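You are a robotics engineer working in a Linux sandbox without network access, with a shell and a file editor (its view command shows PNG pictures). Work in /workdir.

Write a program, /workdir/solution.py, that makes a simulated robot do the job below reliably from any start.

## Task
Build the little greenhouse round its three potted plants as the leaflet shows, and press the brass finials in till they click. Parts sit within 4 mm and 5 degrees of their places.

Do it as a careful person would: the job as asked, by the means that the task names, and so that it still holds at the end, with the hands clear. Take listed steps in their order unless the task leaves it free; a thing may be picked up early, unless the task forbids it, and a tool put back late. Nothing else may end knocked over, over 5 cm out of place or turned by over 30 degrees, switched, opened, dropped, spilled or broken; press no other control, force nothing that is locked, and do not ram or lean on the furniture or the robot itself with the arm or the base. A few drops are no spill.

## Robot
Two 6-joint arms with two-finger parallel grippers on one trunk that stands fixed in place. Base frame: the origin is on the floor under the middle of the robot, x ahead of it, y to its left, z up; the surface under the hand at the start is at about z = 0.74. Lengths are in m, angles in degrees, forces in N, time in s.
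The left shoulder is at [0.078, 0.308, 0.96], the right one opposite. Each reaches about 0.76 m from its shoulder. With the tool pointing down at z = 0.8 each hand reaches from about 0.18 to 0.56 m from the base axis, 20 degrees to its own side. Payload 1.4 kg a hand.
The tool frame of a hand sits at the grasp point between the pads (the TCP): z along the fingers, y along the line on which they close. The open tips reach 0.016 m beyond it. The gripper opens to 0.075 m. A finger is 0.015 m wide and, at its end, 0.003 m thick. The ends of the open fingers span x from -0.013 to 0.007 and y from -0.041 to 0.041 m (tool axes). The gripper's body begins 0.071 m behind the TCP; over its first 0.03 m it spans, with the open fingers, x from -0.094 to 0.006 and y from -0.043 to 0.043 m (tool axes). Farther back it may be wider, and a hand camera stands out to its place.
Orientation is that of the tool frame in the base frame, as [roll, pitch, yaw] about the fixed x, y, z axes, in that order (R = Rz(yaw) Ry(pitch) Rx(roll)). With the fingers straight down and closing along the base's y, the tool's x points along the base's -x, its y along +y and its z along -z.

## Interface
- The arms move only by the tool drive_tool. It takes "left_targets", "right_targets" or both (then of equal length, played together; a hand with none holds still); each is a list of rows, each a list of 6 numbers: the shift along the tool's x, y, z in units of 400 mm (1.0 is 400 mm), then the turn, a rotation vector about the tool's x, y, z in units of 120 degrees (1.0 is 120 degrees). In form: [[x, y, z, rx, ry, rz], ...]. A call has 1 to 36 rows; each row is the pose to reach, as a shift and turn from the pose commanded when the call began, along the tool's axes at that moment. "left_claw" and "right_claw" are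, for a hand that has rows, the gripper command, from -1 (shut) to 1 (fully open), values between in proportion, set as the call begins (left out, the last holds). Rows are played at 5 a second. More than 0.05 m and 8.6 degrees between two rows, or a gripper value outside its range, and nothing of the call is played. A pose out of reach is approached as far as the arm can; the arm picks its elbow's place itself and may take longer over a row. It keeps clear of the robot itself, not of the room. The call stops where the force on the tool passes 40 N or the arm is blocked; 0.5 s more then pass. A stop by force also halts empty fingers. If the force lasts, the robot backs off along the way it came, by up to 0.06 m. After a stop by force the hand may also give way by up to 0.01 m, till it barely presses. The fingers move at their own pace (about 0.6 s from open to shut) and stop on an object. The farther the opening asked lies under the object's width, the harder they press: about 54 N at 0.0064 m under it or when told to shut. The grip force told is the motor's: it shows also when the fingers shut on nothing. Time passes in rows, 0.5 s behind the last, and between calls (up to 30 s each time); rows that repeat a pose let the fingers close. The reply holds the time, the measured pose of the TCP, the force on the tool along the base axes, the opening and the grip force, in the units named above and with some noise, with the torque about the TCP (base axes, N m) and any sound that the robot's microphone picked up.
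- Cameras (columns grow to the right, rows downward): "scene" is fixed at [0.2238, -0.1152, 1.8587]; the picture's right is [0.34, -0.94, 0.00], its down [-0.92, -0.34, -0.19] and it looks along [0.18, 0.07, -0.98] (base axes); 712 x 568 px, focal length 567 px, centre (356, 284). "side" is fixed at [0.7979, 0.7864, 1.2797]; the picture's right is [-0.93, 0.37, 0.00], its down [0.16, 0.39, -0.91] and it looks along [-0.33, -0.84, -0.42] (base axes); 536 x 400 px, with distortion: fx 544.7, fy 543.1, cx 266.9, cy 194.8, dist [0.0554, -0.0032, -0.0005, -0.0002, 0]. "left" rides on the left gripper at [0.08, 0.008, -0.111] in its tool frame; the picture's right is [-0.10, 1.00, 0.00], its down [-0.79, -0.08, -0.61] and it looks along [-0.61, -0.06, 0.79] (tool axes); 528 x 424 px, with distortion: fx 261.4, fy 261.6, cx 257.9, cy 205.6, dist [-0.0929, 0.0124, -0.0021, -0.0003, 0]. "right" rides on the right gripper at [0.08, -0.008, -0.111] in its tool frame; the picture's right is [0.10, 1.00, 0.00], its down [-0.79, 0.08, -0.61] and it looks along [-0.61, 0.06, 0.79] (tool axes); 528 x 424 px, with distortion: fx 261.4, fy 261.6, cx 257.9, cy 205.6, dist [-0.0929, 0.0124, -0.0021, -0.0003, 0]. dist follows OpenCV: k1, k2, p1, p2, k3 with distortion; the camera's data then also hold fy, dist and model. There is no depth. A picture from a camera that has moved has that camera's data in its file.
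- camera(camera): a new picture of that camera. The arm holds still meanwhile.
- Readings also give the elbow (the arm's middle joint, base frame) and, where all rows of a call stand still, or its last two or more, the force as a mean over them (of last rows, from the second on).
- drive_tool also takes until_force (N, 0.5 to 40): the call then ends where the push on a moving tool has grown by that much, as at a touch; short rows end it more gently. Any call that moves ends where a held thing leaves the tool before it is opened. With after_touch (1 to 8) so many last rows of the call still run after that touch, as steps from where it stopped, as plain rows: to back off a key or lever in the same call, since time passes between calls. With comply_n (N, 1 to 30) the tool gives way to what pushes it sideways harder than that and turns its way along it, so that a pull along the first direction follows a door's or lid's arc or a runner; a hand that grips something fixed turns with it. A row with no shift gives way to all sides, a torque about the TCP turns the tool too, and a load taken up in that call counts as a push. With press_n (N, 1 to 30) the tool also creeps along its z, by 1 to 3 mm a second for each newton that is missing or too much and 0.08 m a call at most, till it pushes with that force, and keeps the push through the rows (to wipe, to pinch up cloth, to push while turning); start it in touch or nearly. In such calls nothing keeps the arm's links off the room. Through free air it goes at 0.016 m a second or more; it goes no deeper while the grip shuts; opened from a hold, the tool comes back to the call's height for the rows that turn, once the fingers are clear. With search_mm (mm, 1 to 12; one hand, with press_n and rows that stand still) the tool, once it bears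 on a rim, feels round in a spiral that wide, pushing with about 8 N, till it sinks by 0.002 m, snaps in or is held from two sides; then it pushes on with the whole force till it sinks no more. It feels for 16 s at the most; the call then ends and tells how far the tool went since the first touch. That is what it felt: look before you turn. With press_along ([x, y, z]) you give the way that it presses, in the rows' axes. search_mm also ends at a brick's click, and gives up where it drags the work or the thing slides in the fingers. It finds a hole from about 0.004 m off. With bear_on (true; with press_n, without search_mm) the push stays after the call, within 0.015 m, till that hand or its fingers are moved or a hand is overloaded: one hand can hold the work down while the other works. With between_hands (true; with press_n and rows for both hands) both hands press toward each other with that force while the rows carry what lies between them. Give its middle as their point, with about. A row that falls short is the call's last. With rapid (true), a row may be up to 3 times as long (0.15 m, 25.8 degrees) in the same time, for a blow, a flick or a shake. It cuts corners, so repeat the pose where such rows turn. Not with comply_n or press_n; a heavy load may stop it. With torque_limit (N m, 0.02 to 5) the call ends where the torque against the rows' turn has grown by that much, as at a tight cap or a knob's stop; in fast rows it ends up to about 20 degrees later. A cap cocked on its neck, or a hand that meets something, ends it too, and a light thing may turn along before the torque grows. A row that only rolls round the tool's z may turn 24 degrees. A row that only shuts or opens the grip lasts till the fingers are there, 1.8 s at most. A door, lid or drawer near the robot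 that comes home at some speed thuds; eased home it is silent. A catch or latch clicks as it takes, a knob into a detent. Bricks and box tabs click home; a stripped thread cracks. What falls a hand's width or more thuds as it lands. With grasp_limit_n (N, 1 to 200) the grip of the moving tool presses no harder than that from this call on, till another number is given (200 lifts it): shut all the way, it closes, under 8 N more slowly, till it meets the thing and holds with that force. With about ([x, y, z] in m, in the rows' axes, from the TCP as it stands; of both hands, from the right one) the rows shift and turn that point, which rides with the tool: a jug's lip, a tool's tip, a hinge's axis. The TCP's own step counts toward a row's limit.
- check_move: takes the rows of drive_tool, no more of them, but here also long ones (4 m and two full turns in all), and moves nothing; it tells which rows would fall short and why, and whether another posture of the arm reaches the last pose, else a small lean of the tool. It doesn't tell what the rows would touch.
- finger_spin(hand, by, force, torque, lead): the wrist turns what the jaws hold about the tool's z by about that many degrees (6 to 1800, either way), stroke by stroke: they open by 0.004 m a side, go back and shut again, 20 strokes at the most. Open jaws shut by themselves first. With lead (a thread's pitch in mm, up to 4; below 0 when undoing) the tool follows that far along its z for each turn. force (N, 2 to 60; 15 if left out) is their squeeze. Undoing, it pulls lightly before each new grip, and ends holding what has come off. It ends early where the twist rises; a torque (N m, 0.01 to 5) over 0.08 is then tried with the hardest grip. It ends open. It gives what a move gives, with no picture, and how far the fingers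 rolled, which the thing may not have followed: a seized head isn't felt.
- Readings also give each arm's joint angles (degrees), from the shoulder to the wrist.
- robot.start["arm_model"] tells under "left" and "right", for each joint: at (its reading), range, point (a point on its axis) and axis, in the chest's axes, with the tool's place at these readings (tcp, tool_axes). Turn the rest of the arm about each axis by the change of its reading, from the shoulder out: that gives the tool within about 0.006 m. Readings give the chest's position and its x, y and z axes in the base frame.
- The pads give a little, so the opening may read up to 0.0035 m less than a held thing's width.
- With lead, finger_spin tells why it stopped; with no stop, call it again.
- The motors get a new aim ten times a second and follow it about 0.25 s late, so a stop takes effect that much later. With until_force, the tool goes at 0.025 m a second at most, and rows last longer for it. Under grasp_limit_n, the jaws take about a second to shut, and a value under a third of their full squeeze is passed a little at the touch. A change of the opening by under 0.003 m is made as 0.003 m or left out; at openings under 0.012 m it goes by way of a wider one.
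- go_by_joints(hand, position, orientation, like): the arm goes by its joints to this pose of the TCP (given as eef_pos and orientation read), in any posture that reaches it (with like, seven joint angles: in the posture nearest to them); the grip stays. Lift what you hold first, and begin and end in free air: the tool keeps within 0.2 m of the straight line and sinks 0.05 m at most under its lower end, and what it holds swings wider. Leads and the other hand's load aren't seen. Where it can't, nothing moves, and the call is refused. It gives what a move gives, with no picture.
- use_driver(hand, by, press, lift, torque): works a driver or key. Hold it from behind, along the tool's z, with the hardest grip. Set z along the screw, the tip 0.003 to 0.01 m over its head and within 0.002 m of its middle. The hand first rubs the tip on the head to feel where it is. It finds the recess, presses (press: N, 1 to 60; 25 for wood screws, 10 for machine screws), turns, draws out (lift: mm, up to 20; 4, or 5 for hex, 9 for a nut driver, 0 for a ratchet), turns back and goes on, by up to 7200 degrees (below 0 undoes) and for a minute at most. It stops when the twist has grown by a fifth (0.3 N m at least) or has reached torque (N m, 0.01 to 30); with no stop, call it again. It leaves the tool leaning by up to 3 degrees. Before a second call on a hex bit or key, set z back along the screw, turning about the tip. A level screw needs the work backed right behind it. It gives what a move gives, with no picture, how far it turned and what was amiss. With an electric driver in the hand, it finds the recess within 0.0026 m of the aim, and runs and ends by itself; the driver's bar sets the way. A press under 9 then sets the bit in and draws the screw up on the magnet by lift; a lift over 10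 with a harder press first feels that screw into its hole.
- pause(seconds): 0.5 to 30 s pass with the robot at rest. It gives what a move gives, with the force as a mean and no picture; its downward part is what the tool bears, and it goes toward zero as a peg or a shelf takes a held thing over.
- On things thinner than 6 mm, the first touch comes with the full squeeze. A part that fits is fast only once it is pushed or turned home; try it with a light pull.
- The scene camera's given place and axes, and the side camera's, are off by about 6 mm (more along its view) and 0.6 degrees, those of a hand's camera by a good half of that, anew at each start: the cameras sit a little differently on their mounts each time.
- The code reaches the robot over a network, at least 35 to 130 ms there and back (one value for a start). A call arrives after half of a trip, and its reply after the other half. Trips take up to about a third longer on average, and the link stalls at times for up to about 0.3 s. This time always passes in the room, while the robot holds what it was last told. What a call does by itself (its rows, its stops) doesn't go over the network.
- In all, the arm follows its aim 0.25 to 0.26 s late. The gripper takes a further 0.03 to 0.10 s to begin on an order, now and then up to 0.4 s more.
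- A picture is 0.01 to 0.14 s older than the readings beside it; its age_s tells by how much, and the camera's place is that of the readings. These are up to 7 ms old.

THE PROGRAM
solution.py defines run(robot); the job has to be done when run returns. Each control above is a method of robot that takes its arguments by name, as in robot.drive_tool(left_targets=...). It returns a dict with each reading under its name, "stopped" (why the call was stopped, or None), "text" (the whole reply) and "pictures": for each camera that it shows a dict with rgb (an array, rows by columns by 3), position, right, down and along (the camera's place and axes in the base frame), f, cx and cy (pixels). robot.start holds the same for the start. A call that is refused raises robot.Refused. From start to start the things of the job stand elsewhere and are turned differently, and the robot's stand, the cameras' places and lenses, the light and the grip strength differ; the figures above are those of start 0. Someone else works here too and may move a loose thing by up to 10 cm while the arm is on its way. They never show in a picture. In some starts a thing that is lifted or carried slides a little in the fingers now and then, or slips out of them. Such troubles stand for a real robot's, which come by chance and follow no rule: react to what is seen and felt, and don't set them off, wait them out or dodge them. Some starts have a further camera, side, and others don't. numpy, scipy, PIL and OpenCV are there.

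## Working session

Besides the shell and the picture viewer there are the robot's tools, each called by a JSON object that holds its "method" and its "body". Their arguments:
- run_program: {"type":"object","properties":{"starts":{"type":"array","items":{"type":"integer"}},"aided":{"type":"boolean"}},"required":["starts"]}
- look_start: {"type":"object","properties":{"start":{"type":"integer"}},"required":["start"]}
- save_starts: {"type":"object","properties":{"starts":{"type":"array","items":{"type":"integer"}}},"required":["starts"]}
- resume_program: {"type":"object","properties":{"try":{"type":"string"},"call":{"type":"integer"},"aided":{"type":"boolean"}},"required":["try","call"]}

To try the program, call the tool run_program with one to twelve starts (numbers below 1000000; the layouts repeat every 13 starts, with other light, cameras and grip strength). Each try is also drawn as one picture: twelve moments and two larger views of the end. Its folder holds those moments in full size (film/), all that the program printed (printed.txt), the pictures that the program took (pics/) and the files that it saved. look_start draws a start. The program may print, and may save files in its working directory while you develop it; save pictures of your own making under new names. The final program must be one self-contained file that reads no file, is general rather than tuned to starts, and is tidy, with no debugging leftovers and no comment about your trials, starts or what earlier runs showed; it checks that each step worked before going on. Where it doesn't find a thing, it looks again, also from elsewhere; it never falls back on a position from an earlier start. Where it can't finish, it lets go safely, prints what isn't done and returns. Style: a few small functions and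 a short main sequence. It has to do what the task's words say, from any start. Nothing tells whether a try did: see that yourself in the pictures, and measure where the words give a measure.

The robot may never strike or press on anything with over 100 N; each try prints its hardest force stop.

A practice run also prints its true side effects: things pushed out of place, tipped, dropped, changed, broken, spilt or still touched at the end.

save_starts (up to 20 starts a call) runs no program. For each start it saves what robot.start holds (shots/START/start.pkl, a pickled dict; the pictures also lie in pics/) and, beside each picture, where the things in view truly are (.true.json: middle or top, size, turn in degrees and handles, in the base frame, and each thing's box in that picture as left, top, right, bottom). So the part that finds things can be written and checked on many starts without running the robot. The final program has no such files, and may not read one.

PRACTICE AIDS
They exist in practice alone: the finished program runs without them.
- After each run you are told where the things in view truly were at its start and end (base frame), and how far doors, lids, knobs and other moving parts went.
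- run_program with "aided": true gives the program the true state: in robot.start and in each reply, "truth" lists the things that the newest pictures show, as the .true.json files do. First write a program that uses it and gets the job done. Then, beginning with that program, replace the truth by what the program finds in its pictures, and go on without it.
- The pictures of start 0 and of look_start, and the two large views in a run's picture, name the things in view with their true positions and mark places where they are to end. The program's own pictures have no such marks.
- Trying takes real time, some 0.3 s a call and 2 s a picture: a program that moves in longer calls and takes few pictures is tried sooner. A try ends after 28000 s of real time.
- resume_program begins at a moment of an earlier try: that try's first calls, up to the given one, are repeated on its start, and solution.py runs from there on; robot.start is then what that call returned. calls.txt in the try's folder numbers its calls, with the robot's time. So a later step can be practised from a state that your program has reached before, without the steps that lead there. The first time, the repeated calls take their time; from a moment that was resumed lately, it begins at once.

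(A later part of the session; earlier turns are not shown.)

View /tmp/a.jpg

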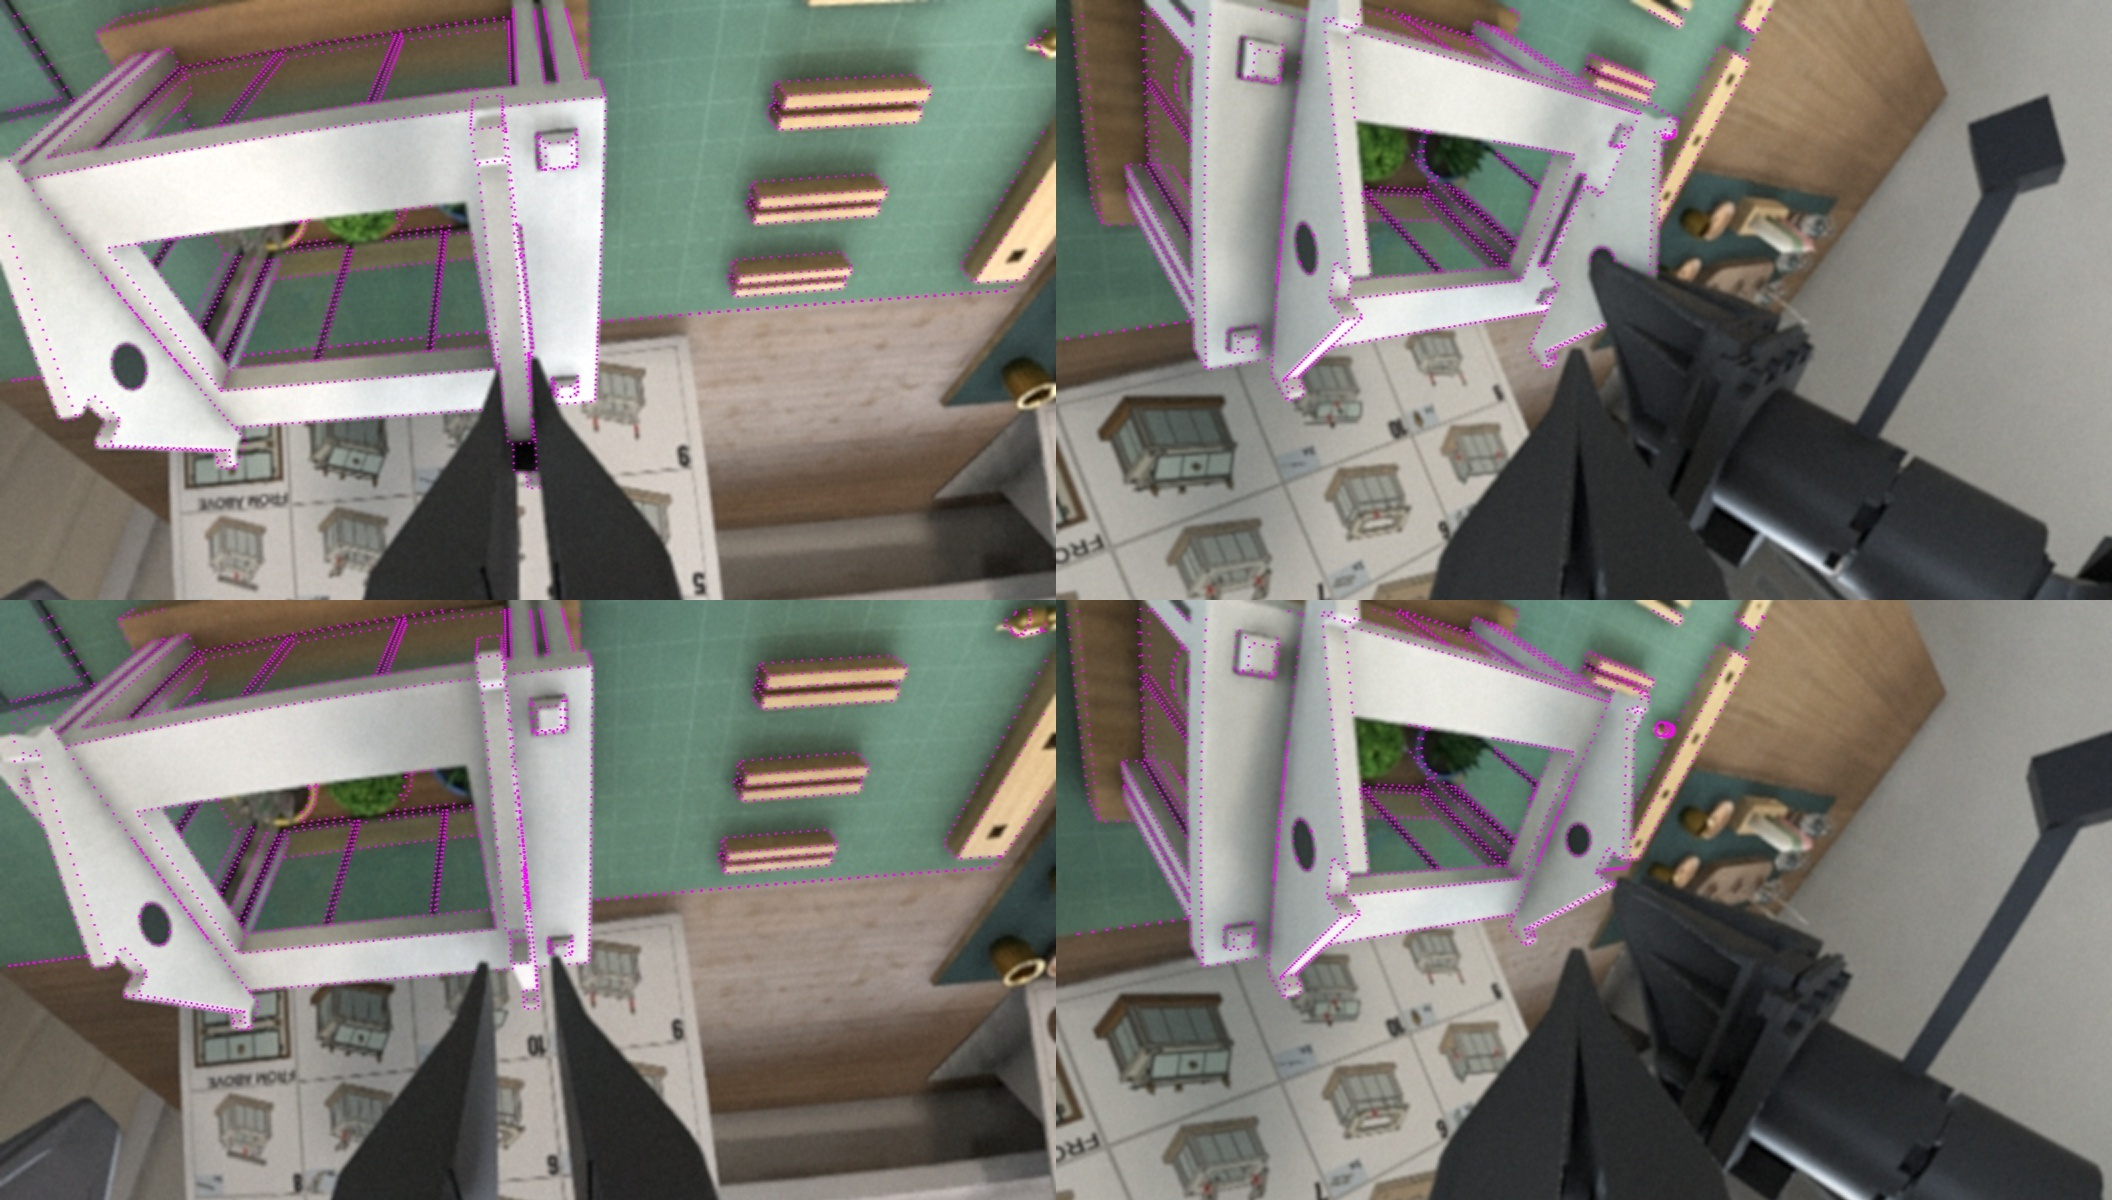

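```bash
cd /workdir && wc -l src/*.py dev/*.py && cat src/a_kin.py src/b_vis.py
```

```text
   119 src/a_kin.py
   312 src/b_vis.py
   209 src/c_shapes.py
   252 src/d_arm.py
   205 src/e_shop.py
   226 src/f_plan.py
   182 src/g_find.py
   309 src/h_work.py
    34 dev/b1.py
    23 dev/b2.py
     5 dev/build.py
    15 dev/c1.py
    20 dev/c2.py
    12 dev/c3.py
    16 dev/c4.py
     9 dev/c5.py
    10 dev/d1.py
    11 dev/d2.py
    14 dev/d3.py
    52 dev/devarm.py
    32 dev/e1.py
    30 dev/e2.py
    20 dev/e3.py
    25 dev/e4.py
    21 dev/e5.py
    21 dev/e6.py
    43 dev/f1.py
    45 dev/g1.py
    27 dev/g2.py
    21 dev/g3.py
     8 dev/g4.py
    12 dev/g5.py
   106 dev/harness.py
    19 dev/j1.py
    10 dev/j2.py
   100 dev/kin.py
    15 dev/m1.py
    13 dev/o1.py
     9 dev/o2.py
    17 dev/o3.py
    37 dev/off.py
   125 dev/pshapes.py
    19 dev/rp.py
     9 dev/sub.py
    13 dev/t1.py
    18 dev/view.py
   303 dev/vis.py
    11 dev/x1.py
    18 dev/x2.py
    21 dev/x3.py
    14 dev/x4.py
    10 dev/x5.py
    14 dev/x6.py
  3241 total
"""Builds the little greenhouse: finds the parts, plans grips for both arms, and sets each part under the hand cameras."""
import copy
import itertools

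import cv2
import numpy as np
from scipy.spatial.transform import Rotation

# ---------------------------------------------------------------- poses and arm kinematics

X, Y, Z = np.eye(3)
HANDS = ("left", "right")
SIDE = {"left": 1, "right": -1}
SHOULDER, SHOULDER_OUT, UPPER_ARM, FOREARM = np.array([0.06, 0.3, 0.96]), 0.02, 0.264, (0.245, 0, 0.06)
WRIST, HAND, HAND_OFFSET = 0.074, 0.1663, 0.044
JOINT_AXES = (2, 1, 1, 1, 2, 0)
JOINT_SIGNS = {"left": np.array([-1, 1, 1, 1, 1, -1]), "right": np.array([1, 1, 1, 1, -1, 1])}
JOINT_ZERO = np.array([0, 0, 90, 0, 90, 0])
LOW, HIGH = np.radians([-148, -88, -68, -88, -88, -118]), np.radians([148, 118, 85, 88, 88, 118])
TOOL_AXES = np.array([[0, 0, 1], [0, 1, 0], [-1, 0, 0.0]])


def rot(v):
    v = np.asarray(v, float)
    return Rotation.from_rotvec(v.reshape(-1, 3)).as_matrix().reshape(v.shape + (3,))


def turn(axis, degrees):
    return rot(np.radians(degrees)[..., None] * np.asarray(axis, float))


def rotvec(T):
    return Rotation.from_matrix(T[..., :3, :3].reshape(-1, 3, 3)).as_rotvec().reshape(T.shape[:-2] + (3,))


def pose(p=(0, 0, 0), R=np.eye(3)):
    p, R = np.asarray(p, float), np.asarray(R, float)
    T = np.zeros(np.broadcast_shapes(p.shape[:-1], R.shape[:-2]) + (4, 4))
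    T[..., :3, :3], T[..., :3, 3], T[..., 3, 3] = R, p, 1
    return T


def mm(*values):
    return np.array(values, float) / 1000


def inv(T):
    R = np.swapaxes(T[..., :3, :3], -1, -2)
    return pose(-(R @ T[..., :3, 3:])[..., 0], R)


def apply(T, points):
    """Points (n x 3) carried by a pose or by a stack of poses."""
    return np.asarray(points) @ np.swapaxes(T[..., :3, :3], -1, -2) + T[..., None, :3, 3]


def norm(v):
    return np.linalg.norm(v, axis=-1)


def unit(v):
    return np.asarray(v, float) / norm(v)[..., None]


def nudge(twist):
    return pose(twist[..., :3], rot(twist[..., 3:]))


def twist_of(T):
    return np.concatenate([T[..., :3, 3], rotvec(T)], -1)


def adjoint(T):
    """Carries a small shift and turn from the axes of a pose to those of its parent."""
    R = T[:3, :3]
    return np.block([[R, np.cross(T[:3, 3], R.T).T], [0 * R, R]])


def chain(hand, q):
    """Frames of the six links and of the tool, for one set of joint angles or many."""
    shifts = [SHOULDER * (1, SIDE[hand], 1), SHOULDER_OUT * X, UPPER_ARM * Z, FOREARM, WRIST * X, 0 * X]
    T, frames = np.eye(4), []
    for k, (shift, axis) in enumerate(zip(shifts, JOINT_AXES)):
        T = T @ pose(shift, rot(q[..., k, None] * np.eye(3)[axis]))
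        frames.append(T)
    return frames + [T @ pose((HAND, 0, -HAND_OFFSET), TOOL_AXES)]


def fk(hand, q):
    return chain(hand, q)[-1]


def ik(hand, T):
    """Joint angles for one tool pose or many, elbow up. Out of reach, the elbow's angle falls outside its range."""
    R = T[..., :3, :3]
    x, y, z = np.moveaxis(T[..., :3, 3] - HAND * R[..., 2] - HAND_OFFSET * R[..., 0] - SHOULDER * (1, SIDE[hand], 1), -1, 0)
    q1 = np.arctan2(y, x)
    M = turn(Z, -np.degrees(q1)) @ R @ TOOL_AXES.T
    pitch = (np.arctan2(-M[..., 2, 0], M[..., 0, 0]) + np.pi / 2) % (2 * np.pi) - np.pi / 2
    out, up = np.hypot(x, y) - SHOULDER_OUT - WRIST * np.cos(pitch), z + WRIST * np.sin(pitch)
    fore = norm(FOREARM)
    cosine = (out ** 2 + up ** 2 - UPPER_ARM ** 2 - fore ** 2) / (2 * UPPER_ARM * fore)
    bend = np.arccos(np.clip(cosine, -1, 1))
    q2 = np.arctan2(out, up) - np.arctan2(fore * np.sin(bend), UPPER_ARM + fore * np.cos(bend))
    q3 = bend - np.arctan2(FOREARM[0], FOREARM[2])
    return np.stack([q1, q2, q3, pitch - q2 - q3, np.arcsin(np.clip(M[..., 1, 0], -1, 1)), np.arctan2(-M[..., 1, 2], M[..., 1, 1])], -1)


def room(q):
    """Degrees that are left to the nearest end of a joint's range."""
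    return np.degrees(np.minimum(q - LOW, HIGH - q).min(-1))


def jacobian(hand, q):
    """Shift and turn of the tool, in base axes, for a turn of each joint."""
    *links, tool = chain(hand, q)
    axes = np.stack([T[..., :3, axis] for T, axis in zip(links, JOINT_AXES)], -2)
    arms = tool[..., None, :3, 3] - np.stack([T[..., :3, 3] for T in links], -2)
    return np.swapaxes(np.concatenate([np.cross(axes, arms), axes], -1), -1, -2)


# ---------------------------------------------------------------- solid models and fitting them to pictures

COLOURS = dict(white=(205, 205, 196), mat=(94, 128, 107), wood=(178, 140, 92), table=(135, 110, 85), hole=(45, 38, 30),
               frame=(48, 60, 56), brass=(150, 120, 55), grey=(150, 148, 148), finger=(45, 46, 50), blue=(68, 102, 155),
               red=(155, 97, 67), yellow=(188, 172, 78), glass=(1, 1, 1), unknown=(130, 120, 105), paper=(165, 160, 150),
               clutter=(1, 1, 1), aloe=(52, 76, 44), moss=(82, 132, 54), houseleek=(95, 99, 88))
MATERIAL = {name: i for i, name in enumerate(COLOURS)}  # from clutter on, things whose outlines are of no use


def tones(rgb):
    """Colour as log brightness (played down, since shade changes it) and two log colour ratios."""
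    r, g, b = np.moveaxis(np.log(np.asarray(rgb, np.float32) + 12), -1, 0)
    return np.stack([0.15 * (r + g + b), r - g, 0.7 * (b - 0.5 * (r + g))], -1)


TONES = tones(list(COLOURS.values()))


class Shape:
    """A union of convex solids, each a (lower outline, upper outline, material) in mm. Glass is felt but not seen."""

    def __init__(self, solids):
        planes, edges = [], []
        for a, b, material in solids:
            a, b = a / 1000, b / 1000
            a2, b2 = np.roll(a, -1, 0), np.roll(b, -1, 0)
            normals = unit(np.vstack([np.cross(b2 - a, b - a2), np.cross(a, a2).sum(0), np.cross(b, b2).sum(0)]))
            points = np.vstack([a, a[0], b[0]])
            normals *= np.sign(((points - np.vstack([a, b]).mean(0)) * normals).sum(1))[:, None]
            normals = np.vstack([normals] + [n for n in np.r_[np.eye(3), -np.eye(3)] if (normals @ n).max() < 0.97])
            planes.append(np.c_[normals, (normals @ np.vstack([a, b]).T).max(1)])
            edges += [np.stack(pair, 1) for pair in ((a, a2), (b, b2), (a, b)) if material != "glass"]
        self.starts = np.cumsum([0] + [len(p) for p in planes[:-1]])
        self.owner = np.repeat(np.arange(len(planes)), [len(p) for p in planes])
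        self.planes, self.edges = np.vstack(planes), np.vstack(edges)
        self.material = np.array([MATERIAL[m] for _, _, m in solids])
        self.corners = np.vstack([np.vstack(solid[:2]) for solid in solids]) / 1000
        self.low, self.high = self.corners.min(0), self.corners.max(0)
        self.middle = (self.low + self.high) / 2

    def cast(self, origin, rays):
        """Distance to the first solid on each ray, and the plane that is met there."""
        slope = rays @ self.planes[:, :3].T
        t = (self.planes[:, 3] - self.planes[:, :3] @ origin) / np.where(np.abs(slope) < 1e-9, 1e-9, slope)
        entering = np.where(slope <= -1e-9, t, -np.inf)
        enter = np.maximum.reduceat(entering, self.starts, 1)
        leave = np.minimum.reduceat(np.where(slope > -1e-9, t, np.inf), self.starts, 1)
        enter[(enter > leave) | (enter < 0) | (self.material == MATERIAL["glass"])] = np.inf
        first = enter.argmin(1)
        return enter.min(1), np.where(self.owner == first[:, None], entering, -np.inf).argmax(1)

    def distance(self, points):
        """How far points lie outside the shape, at least; negative inside."""
        heights = self.planes[:, :3].astype(np.float32) @ points.T.astype(np.float32) - self.planes[:, 3:].astype(np.float32)
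        return np.min([part.max(0) for part in np.split(heights, self.starts[1:])], 0)


def slab(outline, lo, hi, material, axis=2):
    """A convex outline drawn out along an axis."""
    outline = np.asarray(outline, float)
    return np.insert(outline, axis, lo, 1), np.insert(outline, axis, hi, 1), material


def rectangle(x0, x1, y0, y1):
    return np.array([[x0, y0], [x1, y0], [x1, y1], [x0, y1]], float)


def block(x, y, wx, wy, z0, z1, material):
    return slab(rectangle(x - wx / 2, x + wx / 2, y - wy / 2, y + wy / 2), z0, z1, material)


def circle(x, y, radius, n=16):
    angles = (np.arange(n) + 0.5) * 2 * np.pi / n
    return np.c_[np.cos(angles), np.sin(angles)] * radius * 2 / (1 + np.cos(np.pi / n)) + (x, y)


def turned(profile, material, outline=circle(0, 0, 1)):
    """Stacked cones through a list of (height, radius)."""
    return [(np.insert(outline * r0, 2, z0, 1), np.insert(outline * r1, 2, z1, 1), material)
            for (z0, r0), (z1, r1) in zip(profile, profile[1:]) if z1 > z0]


class Body:
    """Something with a pose in its parent's frame, and a doubt (covariance of shift and turn) about that pose."""

    def __init__(self, name, shape=None, parent=None, local=None):
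        self.name, self.shape = name, shape
        self.put(parent, np.eye(4) if local is None else local)

    def put(self, parent, local, doubt=None):
        self.parent, self.local, self.expected, self.doubt = parent, local.copy(), local.copy(), doubt

    @property
    def pose(self):
        return self.local if self.parent is None else self.parent.pose @ self.local

    def hangs_on(self, other):
        return self is other or (self.parent is not None and self.parent.hangs_on(other))


def doubt(millimetres, degrees):
    return np.diag(np.r_[np.ones(3) * millimetres / 1000, np.radians(np.ones(3) * degrees)] ** 2)


def cast(bodies, origin, rays):
    """Distance, material and surface normal of what each ray meets first."""
    depth = np.full(len(rays), np.inf)
    material = np.full(len(rays), MATERIAL["unknown"])
    normal = np.zeros((len(rays), 3))
    for body in bodies:
        T, shape = body.pose, body.shape
        o, d = (origin - T[:3, 3]) @ T[:3, :3], rays @ T[:3, :3] + 1e-12
        t0, t1 = (shape.low - o) / d, (shape.high - o) / d
        near = np.flatnonzero(np.maximum(np.minimum(t0, t1).max(1), 0) <= np.minimum(np.maximum(t0, t1).min(1), depth))
        if len(near):
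            t, plane = shape.cast(o, d[near])
            hit = t < depth[near]
            near, plane = near[hit], plane[hit]
            depth[near], material[near] = t[hit], shape.material[shape.owner[plane]]
            normal[near] = shape.planes[plane, :3] @ T[:3, :3].T
    return depth, material, normal


def sample(image, uv):
    flat = uv.reshape(len(uv), -1, 2).astype(np.float32)
    return cv2.remap(image, flat, None, cv2.INTER_LINEAR, borderMode=cv2.BORDER_REPLICATE).reshape(*uv.shape[:-1], -1)


class View:
    """A picture, its lens, and the body that stands for its camera."""

    def __init__(self, picture, eye):
        self.eye, self.lost = eye, False
        self.rgb = cv2.GaussianBlur(picture["rgb"].astype(np.float32), (0, 0), 0.6)
        self.tones = tones(self.rgb)
        self.focal = np.array([picture["f"], picture.get("fy", picture["f"])])
        self.centre = np.array([picture["cx"], picture["cy"]]) - 0.5
        self.dist = np.array(picture.get("dist", np.zeros(5)), float)
        self.size = np.array(self.rgb.shape[1::-1])

    def project(self, points):
        T = self.eye.pose
        c = (points - T[:3, 3]) @ T[:3, :3]
        x, y = np.moveaxis(c[..., :2] / np.maximum(c[..., 2:], 1e-4), -1, 0)
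        k1, k2, p1, p2, _ = self.dist
        r2 = np.minimum(x * x + y * y, 3)
        radial = 1 + r2 * (k1 + k2 * r2)
        x, y = np.clip(x, -3, 3), np.clip(y, -3, 3)
        bent = [x * radial + 2 * p1 * x * y + p2 * (r2 + 2 * x * x), y * radial + p1 * (r2 + 2 * y * y) + 2 * p2 * x * y]
        return np.stack(bent, -1) * self.focal + self.centre

    def rays(self, uv):
        flat = ((np.asarray(uv, float) - self.centre) / self.focal).reshape(-1, 1, 2)
        rays = np.c_[cv2.undistortPoints(flat, np.eye(3), self.dist)[:, 0], np.ones(len(flat))]
        return rays / np.linalg.norm(rays, axis=1, keepdims=True) @ self.eye.pose[:3, :3].T

    def inside(self, uv, border=4):
        return np.all((uv > border) & (uv < self.size - 1 - border), -1)


class Outline:
    """Points on the edges of a body that a view should show, with the change of tone expected across them."""

    def __init__(self, view, body, scene, spacing=4.0):
        self.view, self.body = view, body
        T, origin, edges = body.pose, view.eye.pose[:3, 3], body.shape.edges
        ends = apply(T, edges)
        span = ends[:, 1] - ends[:, 0]
        part = np.clip(((origin - ends[:, 0]) * span).sum(1) / np.maximum((span * span).sum(1), 1e-12), 0, 1)
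        distance = np.linalg.norm(ends[:, 0] + part[:, None] * span - origin, axis=1)
        count = np.minimum(np.linalg.norm(span, axis=1) / distance * view.focal[0] / spacing + 0.75, 120).astype(int)
        edge = np.repeat(np.arange(len(edges)), count)
        along = (np.arange(len(edge)) - np.repeat(np.cumsum(count) - count, count) + 0.5) / count[edge]
        points = ends[edge, 0] + along[:, None] * span[edge]
        uv = view.project(points)
        tangent = view.project(points + span[edge] * (0.25 / count[edge])[:, None]) - uv
        length = np.linalg.norm(tangent, axis=1)
        keep = view.inside(uv) & (length > spacing / 20)
        points, uv = points[keep], uv[keep]
        normal = tangent[keep, ::-1] * (-1, 1) / length[keep, None]
        keep, change, sure = self.visible(points, uv, normal, scene) if len(uv) else (np.zeros(0, bool), np.zeros((0, 3)), np.zeros(0))
        self.points, self.normal = apply(inv(T), points[keep]), normal[keep]
        self.change, self.sure = change[keep], sure[keep]
        self.share = 1 / np.maximum(0.5 * (norm(uv[keep, None] - uv[keep]) < 0.9 * spacing).sum(1), 1)
        self.worth = self.sure * self.share

    def visible(self, points, uv, normal, scene):
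        view, origin = self.view, self.view.eye.pose[:3, 3]
        distance = np.linalg.norm(points - origin, axis=1)
        rays = (points - origin) / distance[:, None]
        aside = view.rays(uv + normal) - view.rays(uv)
        both = np.vstack([rays - 0.25 * aside, rays + 0.25 * aside])
        depth, material, facing = (a.reshape(2, len(uv), *a.shape[1:]) for a in cast(scene, origin, both))
        near = np.minimum(depth, 9) - distance
        off_plane = np.abs(near * (facing * rays).sum(2))
        own = (off_plane < 0.0017 * distance) & (np.abs(near) < 0.06 * distance)
        keep = own.any(0) & (own | (near > 0)).all(0)
        keep &= np.all(material < MATERIAL["clutter"], 0)
        alike = material[0] == material[1]
        keep &= ~alike | ((facing[0] * facing[1]).sum(1) < 0.8) | (off_plane.max(0) > 0.003)
        tone = TONES[material]
        tone[..., 0] += 0.13 * facing[..., 2]
        change = tone[1] - tone[0]
        size = np.linalg.norm(change, axis=1)
        sure = np.where(np.any(material >= MATERIAL["unknown"], 0), 0.5, 1) * np.clip(size / 0.25, 0.1, 1)
        return keep, change / np.maximum(size, 1e-6)[:, None], sure

    def thinned(self, every):
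        few = copy.copy(self)
        for name in ("points", "normal", "change", "sure", "worth"):
            setattr(few, name, getattr(self, name)[::every])
        return few

    def pixels(self):
        return self.view.project(apply(self.body.pose, self.points))

    def likeness(self, uv):
        """How much the picture looks like each edge at the pixels given for it (points x tries x 2)."""
        step = 1.5 * self.normal[:, None]
        change = sample(self.view.tones, uv + step) - sample(self.view.tones, uv - step)
        size = np.linalg.norm(change, axis=2)
        agree = np.maximum((change * self.change[:, None]).sum(2), 0)
        sure = self.sure[:, None]
        return (sure * agree + (1 - sure) * 0.4 * size) / (size + 0.12)

    def measure(self, reach):
        """Where the picture has each edge, in pixels along its normal, and the weight of that finding."""
        uv, n = self.pixels(), self.normal[:, None]
        offsets = np.arange(-reach - 1, reach + 1.01, 0.5)
        line = uv[:, None] + offsets[:, None] * n
        colour = sum(sample(self.view.rgb, line + k * n[..., ::-1] * (1, -1)) for k in (-1.2, 0, 1.2)) / 3
        slope = np.linalg.norm(colour[:, 2:] - colour[:, :-2], axis=2)
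        before, here, after = slope[:, :-2], slope[:, 1:-1], slope[:, 2:]
        score = self.likeness(line[:, 2:-2]) * ((here >= before) & (here > after)) * here / (here + 3)
        best = (score * np.exp(-(offsets[2:-2] / reach) ** 2)).argmax(1)
        a, b, c, score = (v[np.arange(len(uv)), best] for v in (before, here, after, score))
        found = offsets[2:-2][best] + 0.25 * np.clip((c - a) / np.maximum(2 * b - a - c, 1e-6), -1, 1)
        self.target = (uv * self.normal).sum(1) + found
        self.found, self.weight = score > 0.2, self.share * score ** 2

    def misses(self):
        return self.target - (self.pixels() * self.normal).sum(1)

    def motion(self, free):
        """Pixel motion of the points for a small shift and turn of each free body (points x 2 x unknowns)."""
        points = apply(self.body.pose, self.points)
        uv = self.view.project(points)
        by_shift = np.stack([self.view.project(points + 1e-5 * e) - uv for e in np.eye(3)], -1) / 1e-5
        columns = np.zeros((len(uv), 2, 6 * len(free)))
        for i, body in enumerate(free):
            sign = int(self.body.hangs_on(body)) - int(self.view.eye.hangs_on(body))
            if sign:
                T = body.pose
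                by_turn = np.cross((points - T[:3, 3])[:, None], by_shift)
                columns[..., 6 * i:6 * i + 6] = sign * np.concatenate([by_shift @ T[:3, :3], by_turn @ T[:3, :3]], 2)
        return columns


def support(lines):
    """The share of some outlines that the pictures bear out."""
    for o in lines:
        o.measure(2.0)
    good = sum(o.worth @ ((np.abs(o.misses()) < 1.2) & o.found) for o in lines)
    return good / (sum(o.worth.sum() for o in lines) + 2)


def outlines(views, bodies, scene, spacing=4.0):
    found = [Outline(view, body, scene, spacing) for view in views for body in bodies]
    return [o for o in found if len(o.points) > 2]


def rough_fit(body, lines, unsure=None):
    """Try poses on a grid within the body's doubt, along the motions that show most, and keep the best."""
    if not lines:
        return
    root = np.linalg.cholesky(body.doubt if unsure is None else unsure)
    motions = [o.motion([body]) @ root for o in lines]
    across = np.vstack([np.einsum("ni,nij->nj", o.normal, m) * np.sqrt(o.worth)[:, None] for o, m in zip(lines, motions)])
    _, spread, modes = np.linalg.svd(across / np.sqrt(sum(o.worth.sum() for o in lines)), full_matrices=False)
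    every = 1 + sum(len(o.points) for o in lines) // 250
    some, best = [(o.thinned(every), m[::every]) for o, m in zip(lines, motions)], np.zeros((1, 6))
    for group, width, most, keep in (((0, 1, 2), 3.0, 11, 40), ((0, 1, 2), 0.18, 2, 6), ((3, 4), 3.0, 8, 3), ((0, 1, 2), 0.5, 3, 1)):
        if max(group) < len(spread):
            steps = [np.linspace(-width, width, 2 * int(min(width * spread[k] / 0.7, most)) + 1) * (width * spread[k] > 0.7) for k in group]
            tries = (best[:, None] + np.stack(np.meshgrid(*steps), -1).reshape(-1, len(group)) @ modes[list(group)]).reshape(-1, 6)
            score = sum(o.likeness(o.pixels()[:, None] + (m @ tries.T).transpose(0, 2, 1)).T @ o.worth for o, m in some)
            best = tries[np.argsort(score * (0.008 * (tries ** 2).sum(1) - 1))[:keep]]
    body.local = body.local @ nudge(root @ best[0])


def fine_fit(free, lines, reaches=(4.0, 3.0, 2.0)):
    """Robust least squares on the edges and the doubts; gives the covariance that is left."""
    prior = np.zeros((6 * len(free),) * 2)
    for i, body in enumerate(free):
        prior[6 * i:6 * i + 6, 6 * i:6 * i + 6] = np.linalg.inv(body.doubt)
    for reach in reaches:
        for o in lines:
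            o.measure(reach)
        slopes = [np.einsum("ni,nij->nj", o.normal, o.motion(free)) for o in lines]
        for scale in (reach / 2, reach / 3, reach / 4):
            H, g = prior.copy(), -prior @ np.concatenate([twist_of(inv(b.expected) @ b.local) for b in free])
            for o, J in zip(lines, slopes):
                miss = o.misses()
                w = o.weight / (1 + (miss / scale) ** 2) * 1.5
                H += J.T @ (J * w[:, None])
                g += J.T @ (miss * w)
            step = np.linalg.solve(H, g)
            for i, body in enumerate(free):
                body.local = body.local @ nudge(step[6 * i:6 * i + 6])
    return np.linalg.inv(H)
```

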